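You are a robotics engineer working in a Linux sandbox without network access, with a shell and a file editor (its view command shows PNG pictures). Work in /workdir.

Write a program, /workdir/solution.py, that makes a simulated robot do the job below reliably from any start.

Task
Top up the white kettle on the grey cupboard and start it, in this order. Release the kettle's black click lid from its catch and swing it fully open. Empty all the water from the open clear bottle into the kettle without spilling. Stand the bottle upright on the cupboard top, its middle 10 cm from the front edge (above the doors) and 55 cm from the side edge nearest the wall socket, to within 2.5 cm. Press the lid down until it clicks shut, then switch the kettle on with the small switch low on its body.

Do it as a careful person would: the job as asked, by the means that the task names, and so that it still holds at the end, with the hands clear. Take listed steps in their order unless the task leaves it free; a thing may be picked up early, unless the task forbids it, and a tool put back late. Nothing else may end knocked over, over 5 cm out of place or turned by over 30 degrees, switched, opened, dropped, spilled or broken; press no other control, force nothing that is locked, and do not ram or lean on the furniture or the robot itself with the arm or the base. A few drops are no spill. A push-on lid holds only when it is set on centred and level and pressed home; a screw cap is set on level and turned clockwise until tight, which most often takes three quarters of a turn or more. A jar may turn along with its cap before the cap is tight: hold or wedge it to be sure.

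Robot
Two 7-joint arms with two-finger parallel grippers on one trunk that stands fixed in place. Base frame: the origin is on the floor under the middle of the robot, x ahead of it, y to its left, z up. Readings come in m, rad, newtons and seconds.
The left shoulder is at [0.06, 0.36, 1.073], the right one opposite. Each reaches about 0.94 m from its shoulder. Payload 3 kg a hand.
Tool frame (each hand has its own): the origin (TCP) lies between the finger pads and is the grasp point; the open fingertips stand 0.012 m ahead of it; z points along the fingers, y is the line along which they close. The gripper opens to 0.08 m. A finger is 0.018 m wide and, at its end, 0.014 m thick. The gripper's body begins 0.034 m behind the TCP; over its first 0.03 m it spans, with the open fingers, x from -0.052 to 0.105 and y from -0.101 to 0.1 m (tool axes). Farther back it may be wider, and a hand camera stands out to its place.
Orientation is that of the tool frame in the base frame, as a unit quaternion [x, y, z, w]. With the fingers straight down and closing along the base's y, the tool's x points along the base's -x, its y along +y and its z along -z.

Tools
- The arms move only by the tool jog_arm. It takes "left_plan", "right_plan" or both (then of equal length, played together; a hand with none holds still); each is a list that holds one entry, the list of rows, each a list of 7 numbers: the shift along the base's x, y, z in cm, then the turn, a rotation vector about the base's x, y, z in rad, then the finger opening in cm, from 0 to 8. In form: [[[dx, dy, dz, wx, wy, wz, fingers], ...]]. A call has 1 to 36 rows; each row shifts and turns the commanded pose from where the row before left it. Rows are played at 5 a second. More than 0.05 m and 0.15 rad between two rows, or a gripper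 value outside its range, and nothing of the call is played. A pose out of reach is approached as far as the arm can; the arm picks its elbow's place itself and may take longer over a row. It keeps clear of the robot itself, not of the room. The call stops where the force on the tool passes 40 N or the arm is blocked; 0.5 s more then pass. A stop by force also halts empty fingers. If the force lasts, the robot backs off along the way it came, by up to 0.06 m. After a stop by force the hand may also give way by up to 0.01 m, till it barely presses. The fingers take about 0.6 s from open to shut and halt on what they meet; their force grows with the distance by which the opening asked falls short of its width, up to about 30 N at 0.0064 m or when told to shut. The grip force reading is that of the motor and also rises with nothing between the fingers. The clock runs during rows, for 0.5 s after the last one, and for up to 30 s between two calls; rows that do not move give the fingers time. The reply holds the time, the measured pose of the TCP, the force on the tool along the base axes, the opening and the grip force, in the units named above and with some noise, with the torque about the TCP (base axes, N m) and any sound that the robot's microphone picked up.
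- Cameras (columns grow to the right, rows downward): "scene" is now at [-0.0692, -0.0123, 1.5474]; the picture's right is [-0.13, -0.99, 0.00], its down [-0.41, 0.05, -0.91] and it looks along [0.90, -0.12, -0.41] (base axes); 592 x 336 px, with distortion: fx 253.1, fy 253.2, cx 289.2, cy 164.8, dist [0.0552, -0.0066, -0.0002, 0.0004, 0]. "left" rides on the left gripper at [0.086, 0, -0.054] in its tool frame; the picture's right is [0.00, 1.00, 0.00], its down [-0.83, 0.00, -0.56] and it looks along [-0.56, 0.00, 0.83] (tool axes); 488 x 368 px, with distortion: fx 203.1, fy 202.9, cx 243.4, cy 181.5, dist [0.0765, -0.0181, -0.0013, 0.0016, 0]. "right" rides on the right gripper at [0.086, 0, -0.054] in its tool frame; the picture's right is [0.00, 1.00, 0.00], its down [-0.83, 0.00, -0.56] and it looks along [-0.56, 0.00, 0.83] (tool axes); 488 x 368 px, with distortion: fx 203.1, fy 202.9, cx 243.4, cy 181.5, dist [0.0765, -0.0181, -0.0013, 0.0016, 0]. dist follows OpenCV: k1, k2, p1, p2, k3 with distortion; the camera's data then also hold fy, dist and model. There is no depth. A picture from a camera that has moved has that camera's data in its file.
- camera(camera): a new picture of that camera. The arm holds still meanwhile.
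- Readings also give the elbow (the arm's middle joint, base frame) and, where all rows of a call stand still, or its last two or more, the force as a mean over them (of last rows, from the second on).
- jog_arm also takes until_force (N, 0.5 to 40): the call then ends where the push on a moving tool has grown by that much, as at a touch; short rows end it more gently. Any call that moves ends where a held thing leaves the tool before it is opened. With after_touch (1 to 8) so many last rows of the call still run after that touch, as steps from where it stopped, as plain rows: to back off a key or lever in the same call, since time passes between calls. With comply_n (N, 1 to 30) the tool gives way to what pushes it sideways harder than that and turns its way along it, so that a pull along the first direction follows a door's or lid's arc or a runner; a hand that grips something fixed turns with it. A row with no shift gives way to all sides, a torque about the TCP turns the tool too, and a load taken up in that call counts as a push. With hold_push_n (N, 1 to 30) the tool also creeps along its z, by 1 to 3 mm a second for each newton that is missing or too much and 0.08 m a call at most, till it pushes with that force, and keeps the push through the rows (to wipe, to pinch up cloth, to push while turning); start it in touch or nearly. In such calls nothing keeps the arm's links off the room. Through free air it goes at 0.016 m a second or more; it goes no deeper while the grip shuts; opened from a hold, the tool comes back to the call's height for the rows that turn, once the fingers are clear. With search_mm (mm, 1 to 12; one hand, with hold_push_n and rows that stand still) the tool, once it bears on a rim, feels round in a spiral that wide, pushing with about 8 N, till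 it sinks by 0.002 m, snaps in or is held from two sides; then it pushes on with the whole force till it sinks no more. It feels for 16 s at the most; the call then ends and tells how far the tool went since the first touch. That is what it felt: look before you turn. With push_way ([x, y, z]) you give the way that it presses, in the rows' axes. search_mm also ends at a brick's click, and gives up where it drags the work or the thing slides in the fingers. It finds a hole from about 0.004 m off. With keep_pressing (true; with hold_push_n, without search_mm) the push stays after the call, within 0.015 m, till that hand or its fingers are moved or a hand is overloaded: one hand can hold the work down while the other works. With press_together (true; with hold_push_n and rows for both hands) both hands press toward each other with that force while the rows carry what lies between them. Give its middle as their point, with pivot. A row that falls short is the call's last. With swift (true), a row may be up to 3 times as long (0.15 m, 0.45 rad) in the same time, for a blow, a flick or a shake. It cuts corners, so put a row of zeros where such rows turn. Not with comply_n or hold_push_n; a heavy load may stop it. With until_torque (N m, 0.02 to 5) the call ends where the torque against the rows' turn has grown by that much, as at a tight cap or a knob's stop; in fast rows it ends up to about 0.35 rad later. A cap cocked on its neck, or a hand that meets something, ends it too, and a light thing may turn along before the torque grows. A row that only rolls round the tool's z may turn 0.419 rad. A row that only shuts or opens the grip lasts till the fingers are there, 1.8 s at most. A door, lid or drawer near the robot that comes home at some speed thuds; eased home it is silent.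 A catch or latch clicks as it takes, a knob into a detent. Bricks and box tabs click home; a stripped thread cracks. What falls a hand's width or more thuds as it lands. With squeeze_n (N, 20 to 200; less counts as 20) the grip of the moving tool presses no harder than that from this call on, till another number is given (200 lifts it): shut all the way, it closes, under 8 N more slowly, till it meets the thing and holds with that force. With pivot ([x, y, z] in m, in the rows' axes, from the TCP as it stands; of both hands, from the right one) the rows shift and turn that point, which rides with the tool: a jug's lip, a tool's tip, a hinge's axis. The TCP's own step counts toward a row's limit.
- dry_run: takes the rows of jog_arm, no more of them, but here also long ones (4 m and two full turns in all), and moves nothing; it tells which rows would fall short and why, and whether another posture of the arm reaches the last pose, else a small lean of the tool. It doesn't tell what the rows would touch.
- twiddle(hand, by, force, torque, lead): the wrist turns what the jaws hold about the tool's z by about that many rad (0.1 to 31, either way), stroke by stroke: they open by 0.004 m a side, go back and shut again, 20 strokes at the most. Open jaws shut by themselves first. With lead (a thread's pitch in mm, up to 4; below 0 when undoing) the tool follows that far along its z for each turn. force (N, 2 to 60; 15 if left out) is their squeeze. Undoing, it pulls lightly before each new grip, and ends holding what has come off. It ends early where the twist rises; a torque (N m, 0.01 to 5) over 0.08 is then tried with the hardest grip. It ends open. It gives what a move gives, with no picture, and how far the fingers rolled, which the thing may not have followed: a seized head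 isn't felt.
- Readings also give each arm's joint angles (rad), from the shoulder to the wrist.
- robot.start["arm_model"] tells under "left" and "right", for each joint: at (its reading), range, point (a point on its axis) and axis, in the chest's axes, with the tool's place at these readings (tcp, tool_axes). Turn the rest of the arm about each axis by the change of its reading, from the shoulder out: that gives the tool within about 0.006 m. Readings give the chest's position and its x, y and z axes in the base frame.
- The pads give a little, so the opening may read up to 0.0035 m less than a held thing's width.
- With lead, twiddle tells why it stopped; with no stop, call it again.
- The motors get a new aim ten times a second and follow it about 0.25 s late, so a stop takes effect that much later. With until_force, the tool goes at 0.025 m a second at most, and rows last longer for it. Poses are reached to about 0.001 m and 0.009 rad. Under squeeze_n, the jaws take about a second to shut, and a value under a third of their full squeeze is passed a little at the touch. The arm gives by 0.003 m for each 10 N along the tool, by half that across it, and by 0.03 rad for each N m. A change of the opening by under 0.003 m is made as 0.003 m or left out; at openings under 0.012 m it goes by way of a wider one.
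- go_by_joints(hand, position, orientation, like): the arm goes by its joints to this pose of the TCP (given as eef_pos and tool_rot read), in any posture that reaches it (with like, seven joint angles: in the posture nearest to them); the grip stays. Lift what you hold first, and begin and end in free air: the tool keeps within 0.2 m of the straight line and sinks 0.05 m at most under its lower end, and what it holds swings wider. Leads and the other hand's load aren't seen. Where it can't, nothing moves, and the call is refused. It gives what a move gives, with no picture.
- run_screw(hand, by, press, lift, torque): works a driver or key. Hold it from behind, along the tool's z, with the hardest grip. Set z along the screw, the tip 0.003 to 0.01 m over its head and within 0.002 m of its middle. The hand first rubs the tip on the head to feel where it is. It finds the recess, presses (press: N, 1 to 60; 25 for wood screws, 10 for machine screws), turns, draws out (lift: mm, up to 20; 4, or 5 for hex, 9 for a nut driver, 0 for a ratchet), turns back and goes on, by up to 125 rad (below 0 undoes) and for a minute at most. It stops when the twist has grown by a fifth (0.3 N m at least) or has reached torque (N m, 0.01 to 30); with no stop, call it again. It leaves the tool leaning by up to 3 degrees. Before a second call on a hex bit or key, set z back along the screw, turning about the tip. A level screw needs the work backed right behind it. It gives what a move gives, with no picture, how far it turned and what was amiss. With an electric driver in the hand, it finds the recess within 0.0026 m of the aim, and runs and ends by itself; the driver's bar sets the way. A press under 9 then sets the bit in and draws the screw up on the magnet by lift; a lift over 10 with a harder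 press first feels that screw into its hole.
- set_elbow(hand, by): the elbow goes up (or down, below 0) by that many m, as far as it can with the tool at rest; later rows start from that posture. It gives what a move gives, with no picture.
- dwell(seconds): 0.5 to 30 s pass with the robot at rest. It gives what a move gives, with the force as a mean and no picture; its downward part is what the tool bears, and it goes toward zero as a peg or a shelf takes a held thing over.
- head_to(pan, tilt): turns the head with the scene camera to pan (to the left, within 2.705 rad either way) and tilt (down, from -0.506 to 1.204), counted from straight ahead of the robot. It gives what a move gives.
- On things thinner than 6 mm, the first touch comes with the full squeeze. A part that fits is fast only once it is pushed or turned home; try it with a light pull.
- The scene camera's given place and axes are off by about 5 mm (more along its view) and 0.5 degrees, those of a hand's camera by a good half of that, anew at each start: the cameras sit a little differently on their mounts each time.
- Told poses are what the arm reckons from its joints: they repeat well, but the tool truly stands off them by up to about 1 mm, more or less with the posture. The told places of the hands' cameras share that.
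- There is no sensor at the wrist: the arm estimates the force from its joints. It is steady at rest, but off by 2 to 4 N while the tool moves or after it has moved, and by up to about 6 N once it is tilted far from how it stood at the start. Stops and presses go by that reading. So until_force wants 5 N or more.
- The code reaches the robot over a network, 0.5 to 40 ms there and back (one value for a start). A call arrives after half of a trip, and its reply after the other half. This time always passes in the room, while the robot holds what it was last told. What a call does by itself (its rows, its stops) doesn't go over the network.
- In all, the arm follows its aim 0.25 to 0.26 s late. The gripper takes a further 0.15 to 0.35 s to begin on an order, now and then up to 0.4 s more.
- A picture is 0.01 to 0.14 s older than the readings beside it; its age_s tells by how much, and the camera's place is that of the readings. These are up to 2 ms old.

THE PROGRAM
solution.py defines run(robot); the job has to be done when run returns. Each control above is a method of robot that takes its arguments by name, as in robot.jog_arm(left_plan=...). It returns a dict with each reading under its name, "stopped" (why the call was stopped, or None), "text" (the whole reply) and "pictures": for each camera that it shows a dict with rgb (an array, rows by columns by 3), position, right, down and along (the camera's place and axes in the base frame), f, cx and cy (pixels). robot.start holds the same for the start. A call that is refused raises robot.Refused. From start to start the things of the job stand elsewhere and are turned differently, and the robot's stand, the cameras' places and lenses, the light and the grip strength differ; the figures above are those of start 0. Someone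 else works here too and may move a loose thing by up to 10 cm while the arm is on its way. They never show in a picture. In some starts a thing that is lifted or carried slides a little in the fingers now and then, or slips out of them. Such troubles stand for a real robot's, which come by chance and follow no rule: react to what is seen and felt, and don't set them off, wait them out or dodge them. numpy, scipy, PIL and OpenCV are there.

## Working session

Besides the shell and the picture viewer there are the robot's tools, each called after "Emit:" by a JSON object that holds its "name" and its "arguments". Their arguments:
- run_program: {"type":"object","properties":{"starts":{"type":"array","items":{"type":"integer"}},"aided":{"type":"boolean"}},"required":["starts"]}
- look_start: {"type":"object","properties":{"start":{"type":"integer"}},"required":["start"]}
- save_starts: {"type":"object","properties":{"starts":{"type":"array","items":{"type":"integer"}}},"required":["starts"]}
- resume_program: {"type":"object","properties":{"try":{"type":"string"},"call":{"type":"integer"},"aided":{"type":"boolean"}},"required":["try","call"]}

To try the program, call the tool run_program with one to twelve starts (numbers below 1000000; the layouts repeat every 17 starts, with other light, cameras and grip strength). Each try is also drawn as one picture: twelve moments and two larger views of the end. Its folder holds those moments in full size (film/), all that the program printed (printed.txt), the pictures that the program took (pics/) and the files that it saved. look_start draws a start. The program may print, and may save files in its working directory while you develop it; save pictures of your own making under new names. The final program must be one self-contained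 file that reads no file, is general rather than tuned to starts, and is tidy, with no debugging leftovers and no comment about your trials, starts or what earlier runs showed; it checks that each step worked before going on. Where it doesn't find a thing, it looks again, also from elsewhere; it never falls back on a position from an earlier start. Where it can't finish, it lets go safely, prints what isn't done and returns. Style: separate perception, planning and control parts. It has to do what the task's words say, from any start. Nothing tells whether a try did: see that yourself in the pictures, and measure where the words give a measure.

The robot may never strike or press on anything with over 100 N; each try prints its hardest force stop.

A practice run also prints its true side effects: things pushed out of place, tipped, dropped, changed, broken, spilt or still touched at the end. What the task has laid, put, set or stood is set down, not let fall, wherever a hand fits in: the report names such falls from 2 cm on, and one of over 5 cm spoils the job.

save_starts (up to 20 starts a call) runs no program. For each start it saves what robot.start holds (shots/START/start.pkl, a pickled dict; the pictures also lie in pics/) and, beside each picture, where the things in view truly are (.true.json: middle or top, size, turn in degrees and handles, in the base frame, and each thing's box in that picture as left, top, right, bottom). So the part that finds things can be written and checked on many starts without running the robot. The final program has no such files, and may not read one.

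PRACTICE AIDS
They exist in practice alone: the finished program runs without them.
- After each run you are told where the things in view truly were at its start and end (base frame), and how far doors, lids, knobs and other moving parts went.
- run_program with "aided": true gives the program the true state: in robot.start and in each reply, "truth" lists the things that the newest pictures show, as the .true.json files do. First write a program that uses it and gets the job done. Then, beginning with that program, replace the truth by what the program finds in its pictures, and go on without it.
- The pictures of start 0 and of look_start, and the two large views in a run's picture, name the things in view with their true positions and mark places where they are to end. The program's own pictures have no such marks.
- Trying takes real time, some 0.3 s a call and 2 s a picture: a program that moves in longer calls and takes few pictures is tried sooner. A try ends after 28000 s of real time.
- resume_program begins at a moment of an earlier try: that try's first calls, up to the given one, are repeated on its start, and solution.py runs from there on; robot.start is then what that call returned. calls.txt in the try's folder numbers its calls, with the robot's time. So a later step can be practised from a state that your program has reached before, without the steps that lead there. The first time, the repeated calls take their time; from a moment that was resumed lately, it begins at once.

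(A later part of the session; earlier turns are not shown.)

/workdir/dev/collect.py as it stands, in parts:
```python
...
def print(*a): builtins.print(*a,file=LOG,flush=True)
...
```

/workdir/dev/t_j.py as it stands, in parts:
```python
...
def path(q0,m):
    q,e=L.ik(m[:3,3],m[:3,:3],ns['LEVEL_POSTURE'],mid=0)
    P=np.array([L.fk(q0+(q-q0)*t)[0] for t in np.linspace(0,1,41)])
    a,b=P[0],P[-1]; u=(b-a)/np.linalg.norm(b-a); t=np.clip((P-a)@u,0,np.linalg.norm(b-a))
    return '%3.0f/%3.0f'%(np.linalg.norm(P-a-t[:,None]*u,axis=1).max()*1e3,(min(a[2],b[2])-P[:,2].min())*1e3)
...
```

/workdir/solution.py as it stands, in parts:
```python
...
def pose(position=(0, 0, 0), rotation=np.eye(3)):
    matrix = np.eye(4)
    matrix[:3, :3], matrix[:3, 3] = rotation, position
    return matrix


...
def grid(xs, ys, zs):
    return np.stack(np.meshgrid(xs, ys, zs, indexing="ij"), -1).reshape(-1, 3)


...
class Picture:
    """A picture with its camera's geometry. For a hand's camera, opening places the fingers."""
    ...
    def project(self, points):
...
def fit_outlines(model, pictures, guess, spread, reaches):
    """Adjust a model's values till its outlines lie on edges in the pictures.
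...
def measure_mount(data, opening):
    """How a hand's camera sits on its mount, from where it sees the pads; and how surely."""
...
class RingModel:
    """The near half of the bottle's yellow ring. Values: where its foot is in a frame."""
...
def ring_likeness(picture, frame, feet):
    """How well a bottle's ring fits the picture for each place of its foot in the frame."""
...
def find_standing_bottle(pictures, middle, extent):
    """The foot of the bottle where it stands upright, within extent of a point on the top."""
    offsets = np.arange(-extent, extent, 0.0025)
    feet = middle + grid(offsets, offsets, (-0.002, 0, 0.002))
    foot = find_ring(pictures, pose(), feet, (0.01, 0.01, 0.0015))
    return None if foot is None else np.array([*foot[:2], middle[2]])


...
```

View /workdir/dev/v3.png

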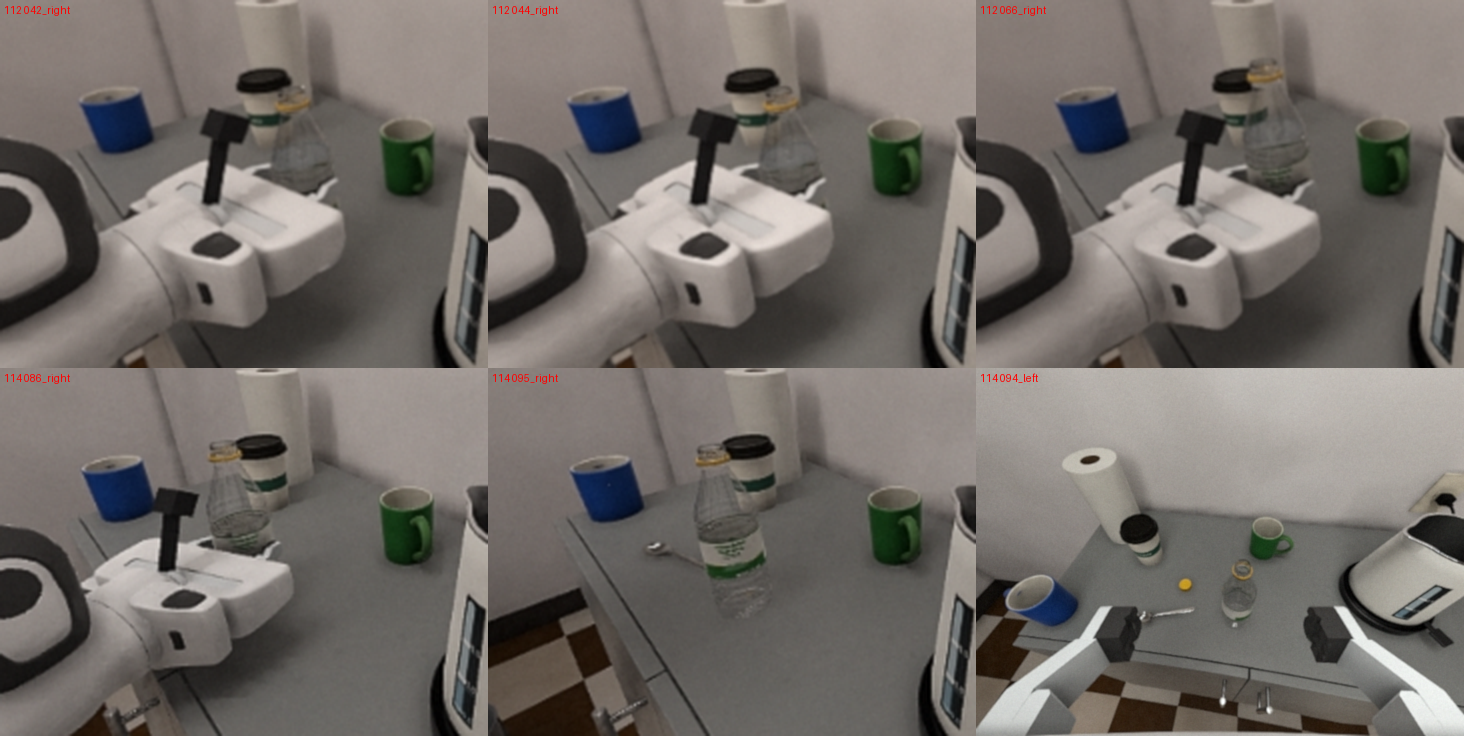

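```bash
cd /workdir; cat > dev/t_ver.py <<'EOF'
import sys, json, glob, re, numpy as np
from PIL import Image
sys.path.insert(0,'/workdir')
import solution as S
def load(f):
    j=json.load(open(f[:-3]+'json')); j['rgb']=np.array(Image.open(f).convert('RGB')); return j
END={100:(.713,.249),101:(.664,.298),102:(.712,.202),103:(.767,.199),104:(.764,.252),105:(.766,.252),106:(.716,.248),107:(.718,.294),108:(.714,.252),
109:(.714,.198),110:(.764,.251),111:(.766,.199),112:(.717,.252),113:(.711,.25),114:(.714,.298),115:(.762,.2),116:(.763,.251)}
START={100:(.701,.113),101:(.659,.155),102:(.7,.184),103:(.73,.073),104:(.768,.184),105:(.785,.141),106:(.735,.179),107:(.715,.246),108:(.716,.229),
109:(.704,.091),110:(.77,.155),111:(.765,.141),112:(.739,.148),113:(.719,.257),114:(.702,.198),115:(.752,.13),116:(.755,.123)}
def cases():
  for s in END:
    d=glob.glob(f'/workdir/runs/02[45]_start{s}')[0]
    rs=sorted(glob.glob(d+'/pics/*_right.png')); ls=sorted(glob.glob(d+'/pics/*_left.png'))
    M=[max((S.measure_mount(load(f),0.08) for f in fs[1:4]),key=lambda m:m[1])[0] for fs in (ls,rs)]
    todo=[(ls[3],START[s]),(ls[-2],END[s])]
    if s==114: todo.append((d+'/pics/094_left.png',END[s]))
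    for f,true in todo:
        n=int(f.split('/')[-1][:3]); g=[r for r in rs if int(r.split('/')[-1][:3])>n][0]
        yield s,n,[S.Picture(load(x),0.08,m) for x,m in zip((f,g),M)],np.array([*true,0.86])
if __name__=='__main__':
  for s,n,Ps,true in cases():
    out=[S.find_standing_bottle(P,true*(1,1,0)+(0.0011,0.0007,0.8592),0.06) for P in ([Ps[0]],[Ps[1]],Ps)]
    feet=true+S.grid(np.arange(-.02,.02,.001),np.arange(-.02,.02,.001),(0,))
    print(s,n,[None if o is None else np.round(1000*(o-true)[:2]).astype(int).tolist() for o in out],[round(float(S.ring_likeness(P,S.pose(),feet).max())) for P in Ps])
EOF
python dev/t_ver.py
```

```text
100 30 [[-2, 4], [1, 2], [1, 2]] [38, 38]
100 95 [[-2, 2], [1, -2], [0, 0]] [28, 22]
101 30 [[0, 3], [-3, -5], [2, 1]] [27, 38]
101 95 [[-1, 1], [-5, -13], [1, 1]] [21, 30]
102 31 [[-4, -2], [0, -1], [-2, -2]] [23, 33]
102 97 [[-4, -2], [0, -1], [-2, -2]] [25, 27]
103 30 [None, [-1, -4], [0, 1]] [10, 33]
103 95 [[-1, 1], [-2, -8], [0, 0]] [29, 24]
104 31 [[-3, 1], [-2, -2], [-2, 1]] [26, 26]
104 96 [[-5, 0], [-1, -2], [-2, -2]] [24, 30]
105 30 [[3, 0], [-5, -4], [2, 0]] [33, 33]
105 95 [[-1, 1], [-6, -11], [0, 1]] [27, 18]
106 30 [[1, 2], [-5, -10], [1, 1]] [26, 19]
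106 95 [[-1, 2], [0, -3], [2, 1]] [25, 28]
107 30 [[-2, 1], [-2, -6], [-1, -1]] [31, 13]
107 95 [[-1, 0], [0, 3], [-1, -1]] [27, 21]
108 31 [[-4, 0], [-2, -7], [-1, 0]] [28, 30]
108 97 [[-2, 0], [-1, -3], [-1, -1]] [27, 33]
109 29 [[0, 3], [1, 1], [0, 2]] [33, 36]
109 93 [[-2, 2], [2, 1], [0, 2]] [23, 23]
110 30 [[0, 1], [-4, -6], [-1, 0]] [31, 27]
110 96 [[-2, 0], [-6, -10], [-1, 0]] [24, 22]
111 29 [[0, 3], [-2, -3], [2, 1]] [30, 29]
111 94 [[-1, 1], [-1, -7], [2, 0]] [28, 34]
112 29 [[-3, 0], [2, 0], [-1, -2]] [29, 25]
112 118 [[-2, 0], [3, 2], [-1, -2]] [27, 23]
113 29 [[-6, 1], [-2, -10], [-5, 1]] [30, 23]
113 94 [[-4, 0], [1, -6], [-4, 0]] [29, 20]
114 29 [[-2, 0], [-1, -5], [0, -1]] [34, 36]
114 123 [[-2, -1], [0, -8], [1, -1]] [25, 24]
114 94 [[-7, -13], [-5, -19], [-4, -13]] [23, 24]
115 30 [[-4, 0], [-2, -1], [-1, -1]] [33, 31]
115 96 [[-2, -1], [-1, -2], [-1, -1]] [29, 30]
116 29 [[-2, 1], [2, 3], [0, 1]] [38, 42]
116 94 [[-1, 0], [-1, -7], [-1, 1]] [28, 22]
```

```bash
cd /workdir; cmp solution.py dev/final_v3.py
```

```text
(no output)
```

Emit:
{"name": "run_program", "arguments": {"starts": [1207,5531,20481,33333,47011,90210,123457,250003,404040,618033,777001,999331]}}

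```text
start 1207: the program ran to its end; ended at 175 s after 105 calls; force stops 0; side effects: none; picture: runs/026_start1207/film.png
truly, at the start (base frame, m): kettle lid middle [0.811, -0.155, 1.075], turned to -0.0 degrees (shut 0.0, open 82.0); water bottle middle [0.7, 0.184, 0.966], turned 176.0 degrees; kettle middle [0.81, -0.183, 0.974], turned -90.0 degrees; drinks cupboard top top [0.827, 0.15, 0.86], turned -90.0 degrees; kettle switch middle [0.713, -0.207, 0.898], turned to 0.0 degrees (shut 0.0, open 14.0)
truly, at the end (base frame, m): kettle lid middle [0.81, -0.156, 1.075], turned to -0.0 degrees (shut 0.0, open 82.0); water bottle middle [0.713, 0.2, 0.966], turned 178.0 degrees; kettle middle [0.81, -0.184, 0.974], turned -90.0 degrees; drinks cupboard top top [0.827, 0.15, 0.86], turned -90.0 degrees; kettle switch middle [0.714, -0.207, 0.888], turned to 14.0 degrees (shut 0.0, open 14.0); kettle base middle [0.81, -0.152, 0.871], turned -90.0 degrees; kettle cord middle [0.957, -0.241, 0.9]; teaspoon middle [0.69, 0.323, 0.867], turned 110.0 degrees; lid middle [0.77, 0.293, 0.866], turned 90.0 degrees; kettle plug middle [1.022, -0.29, 0.99], turned -90.0 degrees; cup lid middle [0.85, 0.413, 0.979], turned -90.0 degrees
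truly, parts that move: kettle lid turns from 0 (shut) to 82 (open) degrees: -0 at the start, -0 to 82 on the way, -0 at the end; kettle switch turns from 0 (shut) to 14 (open) degrees: 0 at the start, 0 to 14 on the way, 14 at the end
Done: the kettle is topped up, shut and switched on, and the bottle stands at its place.

start 5531: the program ran to its end; ended at 176 s after 104 calls; force stops 0; side effects: none; picture: runs/026_start5531/film.png
truly, at the start (base frame, m): kettle lid middle [0.811, -0.105, 1.075], turned to -0.0 degrees (shut 0.0, open 82.0); water bottle middle [0.716, 0.229, 0.966], turned -90.0 degrees; kettle middle [0.81, -0.133, 0.974], turned -90.0 degrees; drinks cupboard top top [0.827, 0.2, 0.86], turned -90.0 degrees; kettle switch middle [0.713, -0.157, 0.898], turned to 0.0 degrees (shut 0.0, open 14.0)
truly, at the end (base frame, m): kettle lid middle [0.81, -0.106, 1.075], turned to -0.0 degrees (shut 0.0, open 82.0); water bottle middle [0.715, 0.248, 0.966], turned -84.0 degrees; kettle middle [0.81, -0.134, 0.974], turned -90.0 degrees; drinks cupboard top top [0.827, 0.2, 0.86], turned -90.0 degrees; kettle switch middle [0.714, -0.157, 0.888], turned to 14.0 degrees (shut 0.0, open 14.0); kettle base middle [0.81, -0.102, 0.871], turned -90.0 degrees; teaspoon middle [0.69, 0.36, 0.867], turned 110.0 degrees; kettle cord middle [0.957, -0.191, 0.9]; lid middle [0.77, 0.33, 0.866], turned 90.0 degrees; cup lid middle [0.85, 0.45, 0.979], turned -90.0 degrees; kettle plug middle [1.022, -0.24, 0.99], turned -90.0 degrees
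truly, parts that move: kettle lid turns from 0 (shut) to 82 (open) degrees: -0 at the start, -0 to 82 on the way, -0 at the end; kettle switch turns from 0 (shut) to 14 (open) degrees: 0 at the start, 0 to 14 on the way, 14 at the end
Done: the kettle is topped up, shut and switched on, and the bottle stands at its place.

start 20481: the program ran to its end; ended at 199 s after 124 calls; force stops 0; side effects: none; picture: runs/026_start20481/film.png
truly, at the start (base frame, m): kettle lid middle [0.861, -0.155, 1.075], turned to -0.0 degrees (shut 0.0, open 82.0); water bottle middle [0.752, 0.13, 0.966], turned 128.0 degrees; kettle middle [0.86, -0.183, 0.974], turned -90.0 degrees; drinks cupboard top top [0.877, 0.15, 0.86], turned -90.0 degrees; kettle switch middle [0.763, -0.207, 0.898], turned to 0.0 degrees (shut 0.0, open 14.0)
truly, at the end (base frame, m): kettle lid middle [0.861, -0.156, 1.075], turned to -0.0 degrees (shut 0.0, open 82.0); water bottle middle [0.764, 0.195, 0.966], turned 124.0 degrees; kettle middle [0.86, -0.184, 0.974], turned -90.0 degrees; drinks cupboard top top [0.877, 0.15, 0.86], turned -90.0 degrees; kettle switch middle [0.764, -0.207, 0.888], turned to 14.0 degrees (shut 0.0, open 14.0); kettle base middle [0.86, -0.152, 0.871], turned -90.0 degrees; teaspoon middle [0.74, 0.309, 0.867], turned 110.0 degrees; kettle cord middle [1.007, -0.241, 0.9]; lid middle [0.82, 0.279, 0.866], turned 90.0 degrees; cup lid middle [0.9, 0.399, 0.979], turned -90.0 degrees; kettle plug middle [1.072, -0.29, 0.99], turned -90.0 degrees
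truly, parts that move: kettle lid turns from 0 (shut) to 82 (open) degrees: -0 at the start, -0 to 82 on the way, -0 at the end; kettle switch turns from 0 (shut) to 14 (open) degrees: 0 at the start, 0 to 14 on the way, 14 at the end
Done: the kettle is topped up, shut and switched on, and the bottle stands at its place.

start 33333: the program ran to its end; ended at 174 s after 104 calls; force stops 0; side effects: none; picture: runs/026_start33333/film.png
truly, at the start (base frame, m): kettle lid middle [0.861, -0.155, 1.075], turned to -0.0 degrees (shut 0.0, open 82.0); water bottle middle [0.752, 0.13, 0.966], turned 128.0 degrees; kettle middle [0.86, -0.183, 0.974], turned -90.0 degrees; drinks cupboard top top [0.877, 0.15, 0.86], turned -90.0 degrees; kettle switch middle [0.763, -0.207, 0.898], turned to 0.0 degrees (shut 0.0, open 14.0)
truly, at the end (base frame, m): kettle lid middle [0.861, -0.156, 1.075], turned to -0.0 degrees (shut 0.0, open 82.0); water bottle middle [0.764, 0.197, 0.966], turned 133.0 degrees; kettle middle [0.86, -0.184, 0.974], turned -90.0 degrees; drinks cupboard top top [0.877, 0.15, 0.86], turned -90.0 degrees; kettle switch middle [0.765, -0.206, 0.888], turned to 14.0 degrees (shut 0.0, open 14.0); kettle base middle [0.86, -0.152, 0.871], turned -90.0 degrees; teaspoon middle [0.74, 0.309, 0.867], turned 110.0 degrees; kettle cord middle [1.007, -0.241, 0.9]; lid middle [0.82, 0.279, 0.866], turned 90.0 degrees; cup lid middle [0.9, 0.399, 0.979], turned -90.0 degrees; kettle plug middle [1.072, -0.29, 0.99], turned -90.0 degrees
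truly, parts that move: kettle lid turns from 0 (shut) to 82 (open) degrees: -0 at the start, -0 to 82 on the way, -0 at the end; kettle switch turns from 0 (shut) to 14 (open) degrees: 0 at the start, 0 to 14 on the way, 14 at the end
Done: the kettle is topped up, shut and switched on, and the bottle stands at its place.

start 47011: the program ran to its end; ended at 177 s after 104 calls; force stops 0; side effects: none; picture: runs/026_start47011/film.png
truly, at the start (base frame, m): kettle lid middle [0.811, -0.105, 1.075], turned to -0.0 degrees (shut 0.0, open 82.0); water bottle middle [0.716, 0.229, 0.966], turned -90.0 degrees; kettle middle [0.81, -0.133, 0.974], turned -90.0 degrees; drinks cupboard top top [0.827, 0.2, 0.86], turned -90.0 degrees; kettle switch middle [0.713, -0.157, 0.898], turned to 0.0 degrees (shut 0.0, open 14.0)
truly, at the end (base frame, m): kettle lid middle [0.811, -0.106, 1.075], turned to -0.0 degrees (shut 0.0, open 82.0); water bottle middle [0.713, 0.25, 0.966], turned -87.0 degrees; kettle middle [0.81, -0.134, 0.974], turned -91.0 degrees; drinks cupboard top top [0.827, 0.2, 0.86], turned -90.0 degrees; kettle switch middle [0.714, -0.156, 0.888], turned to 14.0 degrees (shut 0.0, open 14.0); kettle base middle [0.81, -0.102, 0.871], turned -90.0 degrees; teaspoon middle [0.69, 0.36, 0.867], turned 110.0 degrees; kettle cord middle [0.957, -0.191, 0.9]; lid middle [0.77, 0.33, 0.866], turned 90.0 degrees; cup lid middle [0.85, 0.45, 0.979], turned -90.0 degrees; kettle plug middle [1.022, -0.24, 0.99], turned -90.0 degrees
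truly, parts that move: kettle lid turns from 0 (shut) to 82 (open) degrees: -0 at the start, -0 to 82 on the way, -0 at the end; kettle switch turns from 0 (shut) to 14 (open) degrees: 0 at the start, 0 to 14 on the way, 14 at the end
Done: the kettle is topped up, shut and switched on, and the bottle stands at its place.

start 90210: the program ran to its end; ended at 178 s after 104 calls; force stops 0; side effects: none; picture: runs/026_start90210/film.png
truly, at the start (base frame, m): kettle lid middle [0.861, -0.105, 1.075], turned to -0.0 degrees (shut 0.0, open 82.0); water bottle middle [0.77, 0.155, 0.966], turned 121.0 degrees; kettle middle [0.86, -0.133, 0.974], turned -90.0 degrees; kettle switch middle [0.763, -0.157, 0.898], turned to 0.0 degrees (shut 0.0, open 14.0)
truly, at the end (base frame, m): kettle lid middle [0.86, -0.106, 1.075], turned to -0.0 degrees (shut 0.0, open 82.0); water bottle middle [0.764, 0.246, 0.966], turned 128.0 degrees; kettle middle [0.86, -0.134, 0.974], turned -90.0 degrees; drinks cupboard top top [0.877, 0.2, 0.86], turned -90.0 degrees; kettle switch middle [0.764, -0.158, 0.888], turned to 14.0 degrees (shut 0.0, open 14.0); kettle base middle [0.86, -0.102, 0.871], turned -90.0 degrees; kettle cord middle [1.007, -0.191, 0.9]; teaspoon middle [0.74, 0.38, 0.867], turned 110.0 degrees; lid middle [0.82, 0.35, 0.866], turned 90.0 degrees; kettle plug middle [1.072, -0.24, 0.99], turned -90.0 degrees
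truly, parts that move: kettle lid turns from 0 (shut) to 82 (open) degrees: -0 at the start, -0 to 82 on the way, -0 at the end; kettle switch turns from 0 (shut) to 14 (open) degrees: 0 at the start, 0 to 14 on the way, 14 at the end
Done: the kettle is topped up, shut and switched on, and the bottle stands at its place.

start 123457: the program ran to its end; ended at 176 s after 104 calls; force stops 0; side effects: none; picture: runs/026_start123457/film.png
truly, at the start (base frame, m): kettle lid middle [0.861, -0.105, 1.075], turned to -0.0 degrees (shut 0.0, open 82.0); water bottle middle [0.785, 0.141, 0.966], turned 40.0 degrees; kettle middle [0.86, -0.133, 0.974], turned -90.0 degrees; drinks cupboard top top [0.877, 0.2, 0.86], turned -90.0 degrees; kettle switch middle [0.763, -0.157, 0.898], turned to 0.0 degrees (shut 0.0, open 14.0)
truly, at the end (base frame, m): kettle lid middle [0.86, -0.106, 1.075], turned to -0.0 degrees (shut 0.0, open 82.0); water bottle middle [0.763, 0.25, 0.966], turned 47.0 degrees; kettle middle [0.86, -0.134, 0.974], turned -90.0 degrees; drinks cupboard top top [0.877, 0.2, 0.86], turned -90.0 degrees; kettle switch middle [0.764, -0.157, 0.888], turned to 14.0 degrees (shut 0.0, open 14.0); kettle base middle [0.86, -0.102, 0.871], turned -90.0 degrees; kettle cord middle [1.007, -0.191, 0.9]; teaspoon middle [0.74, 0.401, 0.867], turned 110.0 degrees; kettle plug middle [1.072, -0.24, 0.99], turned -90.0 degrees; lid middle [0.82, 0.371, 0.866], turned 90.0 degrees
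truly, parts that move: kettle lid turns from 0 (shut) to 82 (open) degrees: -0 at the start, -0 to 82 on the way, -0 at the end; kettle switch turns from 0 (shut) to 14 (open) degrees: 0 at the start, 0 to 14 on the way, 14 at the end
Done: the kettle is topped up, shut and switched on, and the bottle stands at its place.

start 250003: the program ran to its end; ended at 179 s after 104 calls; force stops 0; side effects: none; picture: runs/026_start250003/film.png
truly, at the start (base frame, m): kettle lid middle [0.861, -0.155, 1.075], turned to -0.0 degrees (shut 0.0, open 82.0); water bottle middle [0.73, 0.073, 0.966], turned -39.0 degrees; kettle middle [0.86, -0.183, 0.974], turned -90.0 degrees; drinks cupboard top top [0.877, 0.15, 0.86], turned -90.0 degrees; kettle switch middle [0.763, -0.207, 0.898], turned to 0.0 degrees (shut 0.0, open 14.0)
truly, at the end (base frame, m): kettle lid middle [0.861, -0.155, 1.075], turned to -0.0 degrees (shut 0.0, open 82.0); water bottle middle [0.76, 0.196, 0.966], turned -24.0 degrees; kettle middle [0.86, -0.183, 0.974], turned -90.0 degrees; drinks cupboard top top [0.877, 0.15, 0.86], turned -90.0 degrees; kettle switch middle [0.764, -0.206, 0.888], turned to 14.0 degrees (shut 0.0, open 14.0); kettle base middle [0.86, -0.152, 0.871], turned -90.0 degrees; teaspoon middle [0.699, 0.28, 0.867], turned 110.0 degrees; cup lid middle [0.859, 0.37, 0.979], turned -90.0 degrees; lid middle [0.779, 0.25, 0.866], turned 90.0 degrees; kettle cord middle [1.007, -0.241, 0.9]; kettle plug middle [1.072, -0.29, 0.99], turned -90.0 degrees; white paper cup middle [0.859, 0.37, 0.918], turned -90.0 degrees
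truly, parts that move: kettle lid turns from 0 (shut) to 82 (open) degrees: -0 at the start, -0 to 82 on the way, -0 at the end; kettle switch turns from 0 (shut) to 14 (open) degrees: 0 at the start, 0 to 14 on the way, 14 at the end
Done: the kettle is topped up, shut and switched on, and the bottle stands at its place.

start 404040: the program ran to its end; ended at 177 s after 104 calls; force stops 0; side effects: none; picture: runs/026_start404040/film.png
truly, at the start (base frame, m): kettle lid middle [0.861, -0.155, 1.075], turned to -0.0 degrees (shut 0.0, open 82.0); water bottle middle [0.73, 0.073, 0.966], turned -39.0 degrees; kettle middle [0.86, -0.183, 0.974], turned -90.0 degrees; drinks cupboard top top [0.877, 0.15, 0.86], turned -90.0 degrees; kettle switch middle [0.763, -0.207, 0.898], turned to 0.0 degrees (shut 0.0, open 14.0)
truly, at the end (base frame, m): kettle lid middle [0.861, -0.156, 1.075], turned to -0.0 degrees (shut 0.0, open 82.0); water bottle middle [0.765, 0.201, 0.966], turned -29.0 degrees; kettle middle [0.86, -0.183, 0.974], turned -91.0 degrees; drinks cupboard top top [0.877, 0.15, 0.86], turned -90.0 degrees; kettle switch middle [0.764, -0.206, 0.888], turned to 14.0 degrees (shut 0.0, open 14.0); kettle base middle [0.86, -0.152, 0.871], turned -90.0 degrees; teaspoon middle [0.699, 0.28, 0.867], turned 110.0 degrees; cup lid middle [0.859, 0.37, 0.979], turned -90.0 degrees; lid middle [0.779, 0.25, 0.866], turned 90.0 degrees; kettle cord middle [1.007, -0.241, 0.9]; kettle plug middle [1.072, -0.29, 0.99], turned -90.0 degrees; white paper cup middle [0.859, 0.37, 0.918], turned -90.0 degrees
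truly, parts that move: kettle lid turns from 0 (shut) to 82 (open) degrees: -0 at the start, -0 to 82 on the way, -0 at the end; kettle switch turns from 0 (shut) to 14 (open) degrees: 0 at the start, 0 to 14 on the way, 14 at the end
Done: the kettle is topped up, shut and switched on, and the bottle stands at its place.

start 618033: the program ran to its end; ended at 176 s after 104 calls; force stops 0; side effects: none; picture: runs/026_start618033/film.png
truly, at the start (base frame, m): kettle lid middle [0.811, -0.105, 1.075], turned to -0.0 degrees (shut 0.0, open 82.0); water bottle middle [0.701, 0.113, 0.966], turned 122.0 degrees; kettle middle [0.81, -0.133, 0.974], turned -90.0 degrees; drinks cupboard top top [0.827, 0.2, 0.86], turned -90.0 degrees; kettle switch middle [0.713, -0.157, 0.898], turned to 0.0 degrees (shut 0.0, open 14.0)
truly, at the end (base frame, m): kettle lid middle [0.811, -0.106, 1.075], turned to -0.0 degrees (shut 0.0, open 82.0); water bottle middle [0.712, 0.248, 0.966], turned 128.0 degrees; kettle middle [0.811, -0.134, 0.974], turned -91.0 degrees; drinks cupboard top top [0.827, 0.2, 0.86], turned -90.0 degrees; kettle switch middle [0.715, -0.156, 0.888], turned to 14.0 degrees (shut 0.0, open 14.0); kettle base middle [0.81, -0.102, 0.871], turned -90.0 degrees; teaspoon middle [0.69, 0.369, 0.867], turned 110.0 degrees; kettle cord middle [0.957, -0.191, 0.9]; lid middle [0.77, 0.339, 0.866], turned 90.0 degrees; kettle plug middle [1.022, -0.24, 0.99], turned -90.0 degrees; cup lid middle [0.85, 0.459, 0.979], turned -90.0 degrees
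truly, parts that move: kettle lid turns from 0 (shut) to 82 (open) degrees: -0 at the start, -0 to 82 on the way, -0 at the end; kettle switch turns from 0 (shut) to 14 (open) degrees: 0 at the start, 0 to 14 on the way, 14 at the end
Done: the kettle is topped up, shut and switched on, and the bottle stands at its place.

start 777001: the program ran to its end; ended at 180 s after 105 calls; force stops 0; side effects: none; picture: runs/026_start777001/film.png
truly, at the start (base frame, m): kettle lid middle [0.761, -0.055, 1.075], turned to -0.0 degrees (shut 0.0, open 82.0); water bottle middle [0.659, 0.155, 0.966], turned 66.0 degrees; kettle middle [0.76, -0.083, 0.974], turned -90.0 degrees; drinks cupboard top top [0.777, 0.25, 0.86], turned -90.0 degrees; kettle switch middle [0.663, -0.107, 0.898], turned to 0.0 degrees (shut 0.0, open 14.0)
truly, at the end (base frame, m): kettle lid middle [0.761, -0.056, 1.075], turned to -0.0 degrees (shut 0.0, open 82.0); water bottle middle [0.663, 0.301, 0.966], turned 81.0 degrees; kettle middle [0.761, -0.084, 0.974], turned -89.0 degrees; drinks cupboard top top [0.777, 0.25, 0.86], turned -90.0 degrees; kettle switch middle [0.665, -0.109, 0.888], turned to 14.0 degrees (shut 0.0, open 14.0); kettle base middle [0.76, -0.052, 0.871], turned -90.0 degrees; kettle cord middle [0.907, -0.141, 0.9]; teaspoon middle [0.64, 0.437, 0.867], turned 110.0 degrees; lid middle [0.72, 0.407, 0.866], turned 90.0 degrees; kettle plug middle [0.972, -0.19, 0.99], turned -90.0 degrees
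truly, parts that move: kettle lid turns from 0 (shut) to 82 (open) degrees: -0 at the start, -0 to 82 on the way, -0 at the end; kettle switch turns from 0 (shut) to 14 (open) degrees: 0 at the start, 0 to 14 on the way, 14 at the end
Done: the kettle is topped up, shut and switched on, and the bottle stands at its place.

start 999331: the program ran to its end; ended at 190 s after 113 calls; force stops 0; side effects: none; picture: runs/026_start999331/film.png
truly, at the start (base frame, m): kettle lid middle [0.861, -0.105, 1.075], turned to -0.0 degrees (shut 0.0, open 82.0); water bottle middle [0.785, 0.141, 0.966], turned 40.0 degrees; kettle middle [0.86, -0.133, 0.974], turned -90.0 degrees; drinks cupboard top top [0.877, 0.2, 0.86], turned -90.0 degrees; kettle switch middle [0.763, -0.157, 0.898], turned to 0.0 degrees (shut 0.0, open 14.0)
truly, at the end (base frame, m): kettle lid middle [0.86, -0.106, 1.075], turned to -0.0 degrees (shut 0.0, open 82.0); water bottle middle [0.764, 0.25, 0.966], turned 48.0 degrees; kettle middle [0.86, -0.134, 0.974], turned -90.0 degrees; drinks cupboard top top [0.877, 0.2, 0.86], turned -90.0 degrees; kettle switch middle [0.764, -0.157, 0.888], turned to 14.0 degrees (shut 0.0, open 14.0); kettle base middle [0.86, -0.102, 0.871], turned -90.0 degrees; kettle cord middle [1.007, -0.191, 0.9]; kettle plug middle [1.072, -0.24, 0.99], turned -90.0 degrees
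truly, parts that move: kettle lid turns from 0 (shut) to 82 (open) degrees: -0 at the start, -0 to 82 on the way, -0 at the end; kettle switch turns from 0 (shut) to 14 (open) degrees: 0 at the start, 0 to 14 on the way, 14 at the end
Done: the kettle is topped up, shut and switched on, and the bottle stands at its place.
```

```bash
cd /workdir; for s in 20481 999331 618033; do echo == $s; ls runs/026_start$s/pics | grep png | sed 's/.png//; s/_left/L/; s/_right/R/; s/_scene/S/' | tr '\n' ' '; echo; done; cut -d' ' -f1,2,4 runs/026_start999331/calls.txt | sed 's/jog_arm/J/; s/camera/C/' | tr '\n' ';'
```

```text
== 20481
000L 000R 000S 004S 005L 006R 008R 013L 014R 017R 026R 030L 031R 033L 036L 038L 043R 045R 054L 055R 057L 060L 062L 067R 069R 071R 074R 075R 078R 079R 082R 083R 086R 087R 089R 090R 093R 094R 096R 097R 100R 101R 111R 119L 120R 126S 127L 128R 130R 133R 141R 143R 148R 
== 999331
000L 000R 000S 004S 005L 006R 008R 013L 014R 017R 025R 030L 031R 033L 036L 038L 043R 045R 048R 050R 051R 054R 055R 058R 059R 062R 063R 065R 066R 069R 070R 072R 073R 076R 077R 087R 095L 096R 098L 099R 102L 103R 105L 106R 112S 113L 114R 116R 119R 127R 129R 134R 
== 618033
000L 000R 000S 004S 005L 006R 008R 013L 014R 017R 025R 029L 030R 032L 035L 037L 042R 044R 047R 049R 050R 053R 054R 057R 058R 061R 062R 064R 065R 068R 069R 071R 072R 075R 076R 086R 094L 095R 101S 102L 103R 105R 108R 116R 119R 123R 
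1 1.3 J;2 2.2 go_by_joints;3 3.4 head_to;4 3.4 C;5 3.5 C;6 3.6 C;7 8.2 J;8 8.2 C;9 11.8 go_by_joints;10 12.9 J;11 14.0 J;12 14.1 C;13 14.9 C;14 17.6 J;15 17.7 C;16 19.6 J;17 21.5 J;18 26.3 J;19 28.0 J;20 29.6 J;21 31.3 J;22 31.3 C;23 36.6 J;24 37.8 J;25 37.8 C;26 37.8 C;27 41.4 J;28 41.5 C;29 42.8 J;30 42.8 C;31 44.2 J;32 44.2 C;33 46.2 J;34 48.5 J;35 50.3 J;36 50.3 C;37 52.1 J;38 52.1 C;39 54.3 J;40 54.3 C;41 58.5 J;42 58.5 C;43 58.5 C;44 65.5 J;45 65.5 C;46 65.6 C;47 72.4 J;48 72.4 C;49 72.5 C;50 78.8 J;51 78.8 C;52 78.8 C;53 83.5 J;54 83.5 C;55 83.6 C;56 88.3 J;57 88.3 C;58 88.3 C;59 93.1 J;60 93.1 C;61 93.1 C;62 97.8 J;63 97.8 C;64 97.9 C;65 102.7 J;66 105.2 dwell;67 107.7 dwell;68 114.7 J;69 118.0 J;70 123.9 J;71 123.9 C;72 125.4 J;73 126.8 J;74 128.0 J;75 129.1 J;76 131.4 J;77 133.8 J;78 133.8 C;79 133.8 C;80 137.0 J;81 137.0 C;82 137.0 C;83 140.6 J;84 140.6 C;85 140.6 C;86 143.5 J;87 143.5 C;88 143.5 C;89 146.2 J;90 148.8 J;91 153.3 go_by_joints;92 154.4 head_to;93 154.4 C;94 154.4 C;95 154.5 C;96 159.0 J;97 159.0 C;98 163.7 J;99 163.8 C;100 165.6 J;101 167.3 J;102 171.7 J;103 174.1 J;104 175.3 J;105 176.8 J;106 176.8 C;107 180.5 J;108 180.5 C;109 182.6 J;110 185.7 J;111 187.8 J;112 187.8 C;113 189.7 J;
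```

View /workdir/runs/026_start999331/film.png

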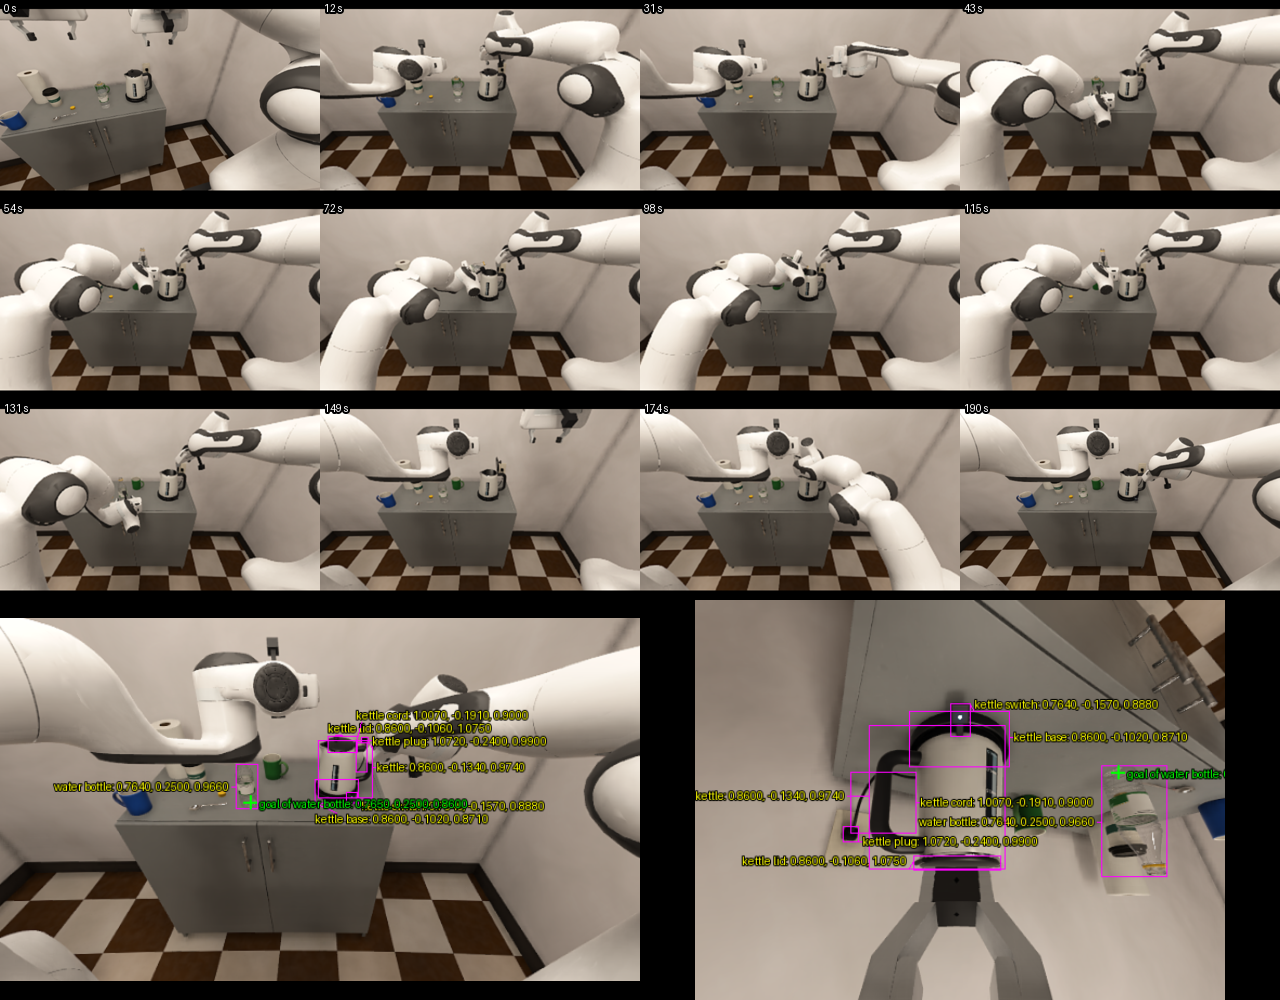

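```bash
cd /workdir; python - <<'EOF'
import sys, json, glob, numpy as np
from PIL import Image, ImageDraw
import solution as S
d='runs/026_start999331/pics/'
def load(n):
    j=json.load(open(d+n+'.json')); im=Image.open(d+n+'.png').convert('RGB'); j['rgb']=np.array(im); return j
M={}
for side,ns in (('left',('005','013','030')),('right',('006','008','014'))):
    ms=[S.measure_mount(load(n+'_'+side),0.08) for n in ns]; print([round(m[1],2) for m in ms]); M[side]=max(ms,key=lambda m:m[1])[0]
true=np.array([0.764,0.25,0.86])
W=Image.new('RGB',(4*360,4*240))
for i,(a,b) in enumerate((('095','096'),('098','099'),('102','103'),('105','106'))):
    Ps=[S.Picture(load(a+'_left'),0.08,M['left']),S.Picture(load(b+'_right'),0.08,M['right'])]
    offsets=np.arange(-.35,.35,.0025); feet=true+(0.1,0,-0.0005)+S.grid(offsets,offsets,(-.002,0,.002))
    L=np.array([S.ring_likeness(P,S.pose(),feet) for P in Ps]); best=L.clip(0).sum(0).argmax()
    near=np.linalg.norm(feet-true,axis=1)<0.01
    print(a,'best',feet[best].round(3),L[:,best].round(),'near',L[:,near].max(1).round())
    for Q in ([Ps[0]],[Ps[1]],Ps):
        f,m=S.fit_outlines(S.RingModel(S.pose()),Q,feet[best],(0.01,0.01,0.0015),(6,4,3,2)); print('    ',f.round(4),round(m,2))
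    for k,P in enumerate(Ps):
        c=P.project(true+(0,0,.2)).round().astype(int); box=(c[0]-24,c[1]-16,c[0]+24,c[1]+16)
        W.paste(Image.fromarray(P.rgb.astype('uint8')).crop(box).resize((360,240),Image.BICUBIC),(360*i,480*k))
        W.paste(Image.fromarray((P.yellow*3+60).clip(0,255).astype('uint8')).crop(box).resize((360,240),Image.NEAREST),(360*i,480*k+240))
W.save('dev/v4.png')
EOF
```

```text
[np.float64(0.84), np.float64(0.95), np.float64(0.96)]
[np.float64(0.97), np.float64(0.96), np.float64(0.95)]
095 best [0.592 0.038 0.858] [ 0. 27.] near [25. 17.]
     [0.5915 0.0375 0.8575] 0.0
     [0.5937 0.0388 0.8575] 0.6
     [0.5937 0.0388 0.8575] 0.6
098 best [0.767 0.248 0.858] [23.  5.] near [25. 18.]
     [0.762  0.2499 0.8575] 0.8
     [0.7648 0.2467 0.8574] 0.89
     [0.7627 0.2496 0.8569] 0.79
102 best [0.592 0.03  0.862] [-9. 26.] near [21. 16.]
     [0.5915 0.03   0.8615] 0.0
     [0.5939 0.0324 0.8616] 0.47
     [0.5939 0.0324 0.8616] 0.33
105 best [0.762 0.248 0.86 ] [ 26. -18.] near [26. 14.]
     [0.7626 0.246  0.8595] 0.88
     [0.7632 0.242  0.8592] 0.89
     [0.7637 0.246  0.8584] 0.88
```

```bash
cd /workdir; nproc; cat > dev/t_peaks.py <<'EOF'
import sys, json, glob, re, pickle, numpy as np
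from PIL import Image
from multiprocessing import Pool
sys.path.insert(0,'/workdir')
import solution as S
def load(f):
    j=json.load(open(f[:-3]+'json')); j['rgb']=np.array(Image.open(f).convert('RGB')); return j
LAY={s%17:v for s,v in {100:(.701,.113,.715,.25),101:(.659,.155,.665,.3),102:(.7,.184,.715,.2),103:(.73,.073,.765,.2),104:(.768,.184,.765,.25),105:(.785,.141,.765,.25),106:(.735,.179,.715,.25),107:(.715,.246,.715,.3),108:(.716,.229,.715,.25),
109:(.704,.091,.715,.2),110:(.77,.155,.765,.25),111:(.765,.141,.765,.2),112:(.739,.148,.715,.25),113:(.719,.257,.715,.25),114:(.702,.198,.715,.3),115:(.752,.13,.765,.2),116:(.755,.123,.765,.25)}.items()}
num=lambda f:int(f.split('/')[-1][:3])
def cases(d):
    s=int(d.split('start')[-1]); lay=LAY[s%17]
    rs=sorted(glob.glob(d+'/pics/*_right.png')); ls=sorted(glob.glob(d+'/pics/*_left.png')); ss=[num(f) for f in glob.glob(d+'/pics/*_scene.png')]
    M=[max((S.measure_mount(load(f),0.08) for f in fs[1:4]),key=lambda m:m[1])[0] for fs in (ls,rs)]
    for f in ls[3:]:
        n=num(f); g=[r for r in rs if n<num(r)<=n+2]; j=load(f)
        if not g or j['position'][2]<1.3 or any(0<n-x<=2 for x in ss): continue
        true=lay[:2] if n<80 else lay[2:]
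        yield s,n,[S.Picture(x,0.08,m) for x,m in zip((j,load(g[0])),M)],np.array([*true,0.8593]),np.array([*lay[2:],0.8593])
RUNS=sorted(glob.glob('/workdir/runs/016_*')+glob.glob('/workdir/runs/020_*')+glob.glob('/workdir/runs/02[4-9]_*'))
def work(d):
    out=[]
    for s,n,Ps,true,goal in cases(d):
        feet=goal+S.grid(np.arange(-.09,.35,.0025),np.arange(-.35,.35,.0025),(-.002,0,.002))
        L=np.array([S.ring_likeness(P,S.pose(),feet) for P in Ps]).clip(0)
        near=np.linalg.norm(feet-true,axis=1)<0.025; far=np.linalg.norm(feet-true,axis=1)>0.04
        res=[]
        for m in (near,far):
            b=(L.sum(0)*m).argmax(); Q=[P for P,l in zip(Ps,L[:,b]) if l>12]
            met=S.fit_outlines(S.RingModel(S.pose()),Q,feet[b],(0.01,0.01,0.0015),(6,4,3,2))[1] if Q else 0
            res.append((L[:,b].round().astype(int).tolist(),round(float(met),2),(feet[b]-true)[:2].round(3).tolist()))
        out.append((s,n,L[:,near].max(1).round().astype(int).tolist(),*res))
    return out
if __name__=='__main__':
    with Pool(4) as p: R=sum(p.map(work,RUNS),[])
    print(len(R))
    R.sort(key=lambda r:sum(r[3][0])-sum(r[4][0]))
    for r in R[:16]: print(*r)
    print('lowest met'); 
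    for r in sorted(R,key=lambda r:r[3][1])[:8]: print(*r)
    print('highest false'); 
    for r in sorted(R,key=lambda r:-r[4][1])[:8]: print(*r)
EOF
time python dev/t_peaks.py
```

```text
2
86
999331 102 [20, 16] ([14, 9], 0.89, [0.003, 0.0]) ([14, 0], 0.4, [-0.047, 0.048])
777001 95 [22, 19] ([14, 11], 0.8, [0.0, 0.0]) ([14, 0], 0.4, [-0.035, 0.06])
36 30 [24, 16] ([14, 11], 0.7, [0.002, 0.004]) ([13, 0], 0.4, [-0.06, 0.104])
113 94 [26, 19] ([24, 2], 0.8, [-0.002, 0.0]) ([0, 13], 0.89, [0.048, -0.012])
999331 95 [25, 17] ([25, 0], 0.8, [-0.005, 0.0]) ([12, 0], 0.4, [-0.04, 0.078])
999331 98 [25, 18] ([20, 10], 0.8, [0.003, -0.002]) ([16, 0], 0.6, [-0.035, 0.12])
999331 105 [25, 15] ([25, 0], 0.88, [-0.002, -0.002]) ([10, 0], 0.0, [0.078, 0.143])
1207 95 [27, 19] ([22, 7], 0.8, [0.0, 0.0]) ([13, 0], 0.44, [-0.035, 0.053])
123457 94 [19, 18] ([18, 11], 0.7, [0.0, 0.003]) ([12, 0], 0.4, [-0.037, 0.073])
113 29 [28, 21] ([22, 9], 0.7, [0.001, 0.001]) ([13, 0], 0.5, [-0.046, 0.071])
107 30 [31, 13] ([21, 11], 0.7, [0.005, -0.001]) ([13, 0], 0.5, [-0.045, 0.082])
47011 29 [27, 18] ([18, 14], 0.89, [0.002, 0.001]) ([13, 0], 0.44, [-0.033, 0.069])
28 30 [24, 20] ([18, 16], 0.74, [0.004, 0.003]) ([14, 0], 0.4, [-0.039, 0.066])
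28 94 [26, 21] ([24, 10], 0.8, [0.003, 0.005]) ([13, 0], 0.4, [-0.037, 0.08])
103 30 [9, 34] ([6, 28], 0.89, [0.003, 0.002]) ([13, 0], 0.4, [-0.025, 0.162])
618033 94 [21, 18] ([20, 17], 0.89, [-0.002, 0.0]) ([14, 0], 0.44, [-0.035, 0.053])
lowest met
36 30 [24, 16] ([14, 11], 0.7, [0.002, 0.004]) ([13, 0], 0.4, [-0.06, 0.104])
123457 94 [19, 18] ([18, 11], 0.7, [0.0, 0.003]) ([12, 0], 0.4, [-0.037, 0.073])
113 29 [28, 21] ([22, 9], 0.7, [0.001, 0.001]) ([13, 0], 0.5, [-0.046, 0.071])
107 30 [31, 13] ([21, 11], 0.7, [0.005, -0.001]) ([13, 0], 0.5, [-0.045, 0.082])
24 96 [30, 26] ([26, 11], 0.7, [0.003, -0.002]) ([13, 0], 0.4, [-0.037, 0.068])
28 30 [24, 20] ([18, 16], 0.74, [0.004, 0.003]) ([14, 0], 0.4, [-0.039, 0.066])
110 96 [18, 21] ([17, 21], 0.74, [0.0, 0.003]) ([13, 0], 0.44, [-0.035, 0.058])
110 30 [30, 27] ([28, 18], 0.74, [0.0, 0.0]) ([12, 0], 0.44, [-0.04, 0.153])
highest false
39 93 [25, 25] ([25, 22], 0.79, [0.005, 0.0]) ([0, 14], 1.0, [0.018, -0.075])
113 94 [26, 19] ([24, 2], 0.8, [-0.002, 0.0]) ([0, 13], 0.89, [0.048, -0.012])
999331 98 [25, 18] ([20, 10], 0.8, [0.003, -0.002]) ([16, 0], 0.6, [-0.035, 0.12])
38 118 [22, 30] ([21, 30], 0.84, [-0.012, -0.012]) ([15, 0], 0.6, [-0.065, 0.028])
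1207 29 [26, 31] ([15, 29], 0.78, [0.003, -0.001]) ([13, 0], 0.56, [-0.02, 0.069])
47011 94 [29, 25] ([29, 24], 0.84, [-0.002, 0.0]) ([14, 0], 0.56, [-0.037, 0.053])
618033 29 [29, 36] ([28, 32], 0.84, [0.002, 0.002]) ([13, 0], 0.56, [-0.021, 0.192])
113 29 [28, 21] ([22, 9], 0.7, [0.001, 0.001]) ([13, 0], 0.5, [-0.046, 0.071])
real	0m59.175s
user	1m43.247s
sys	0m5.243s
```

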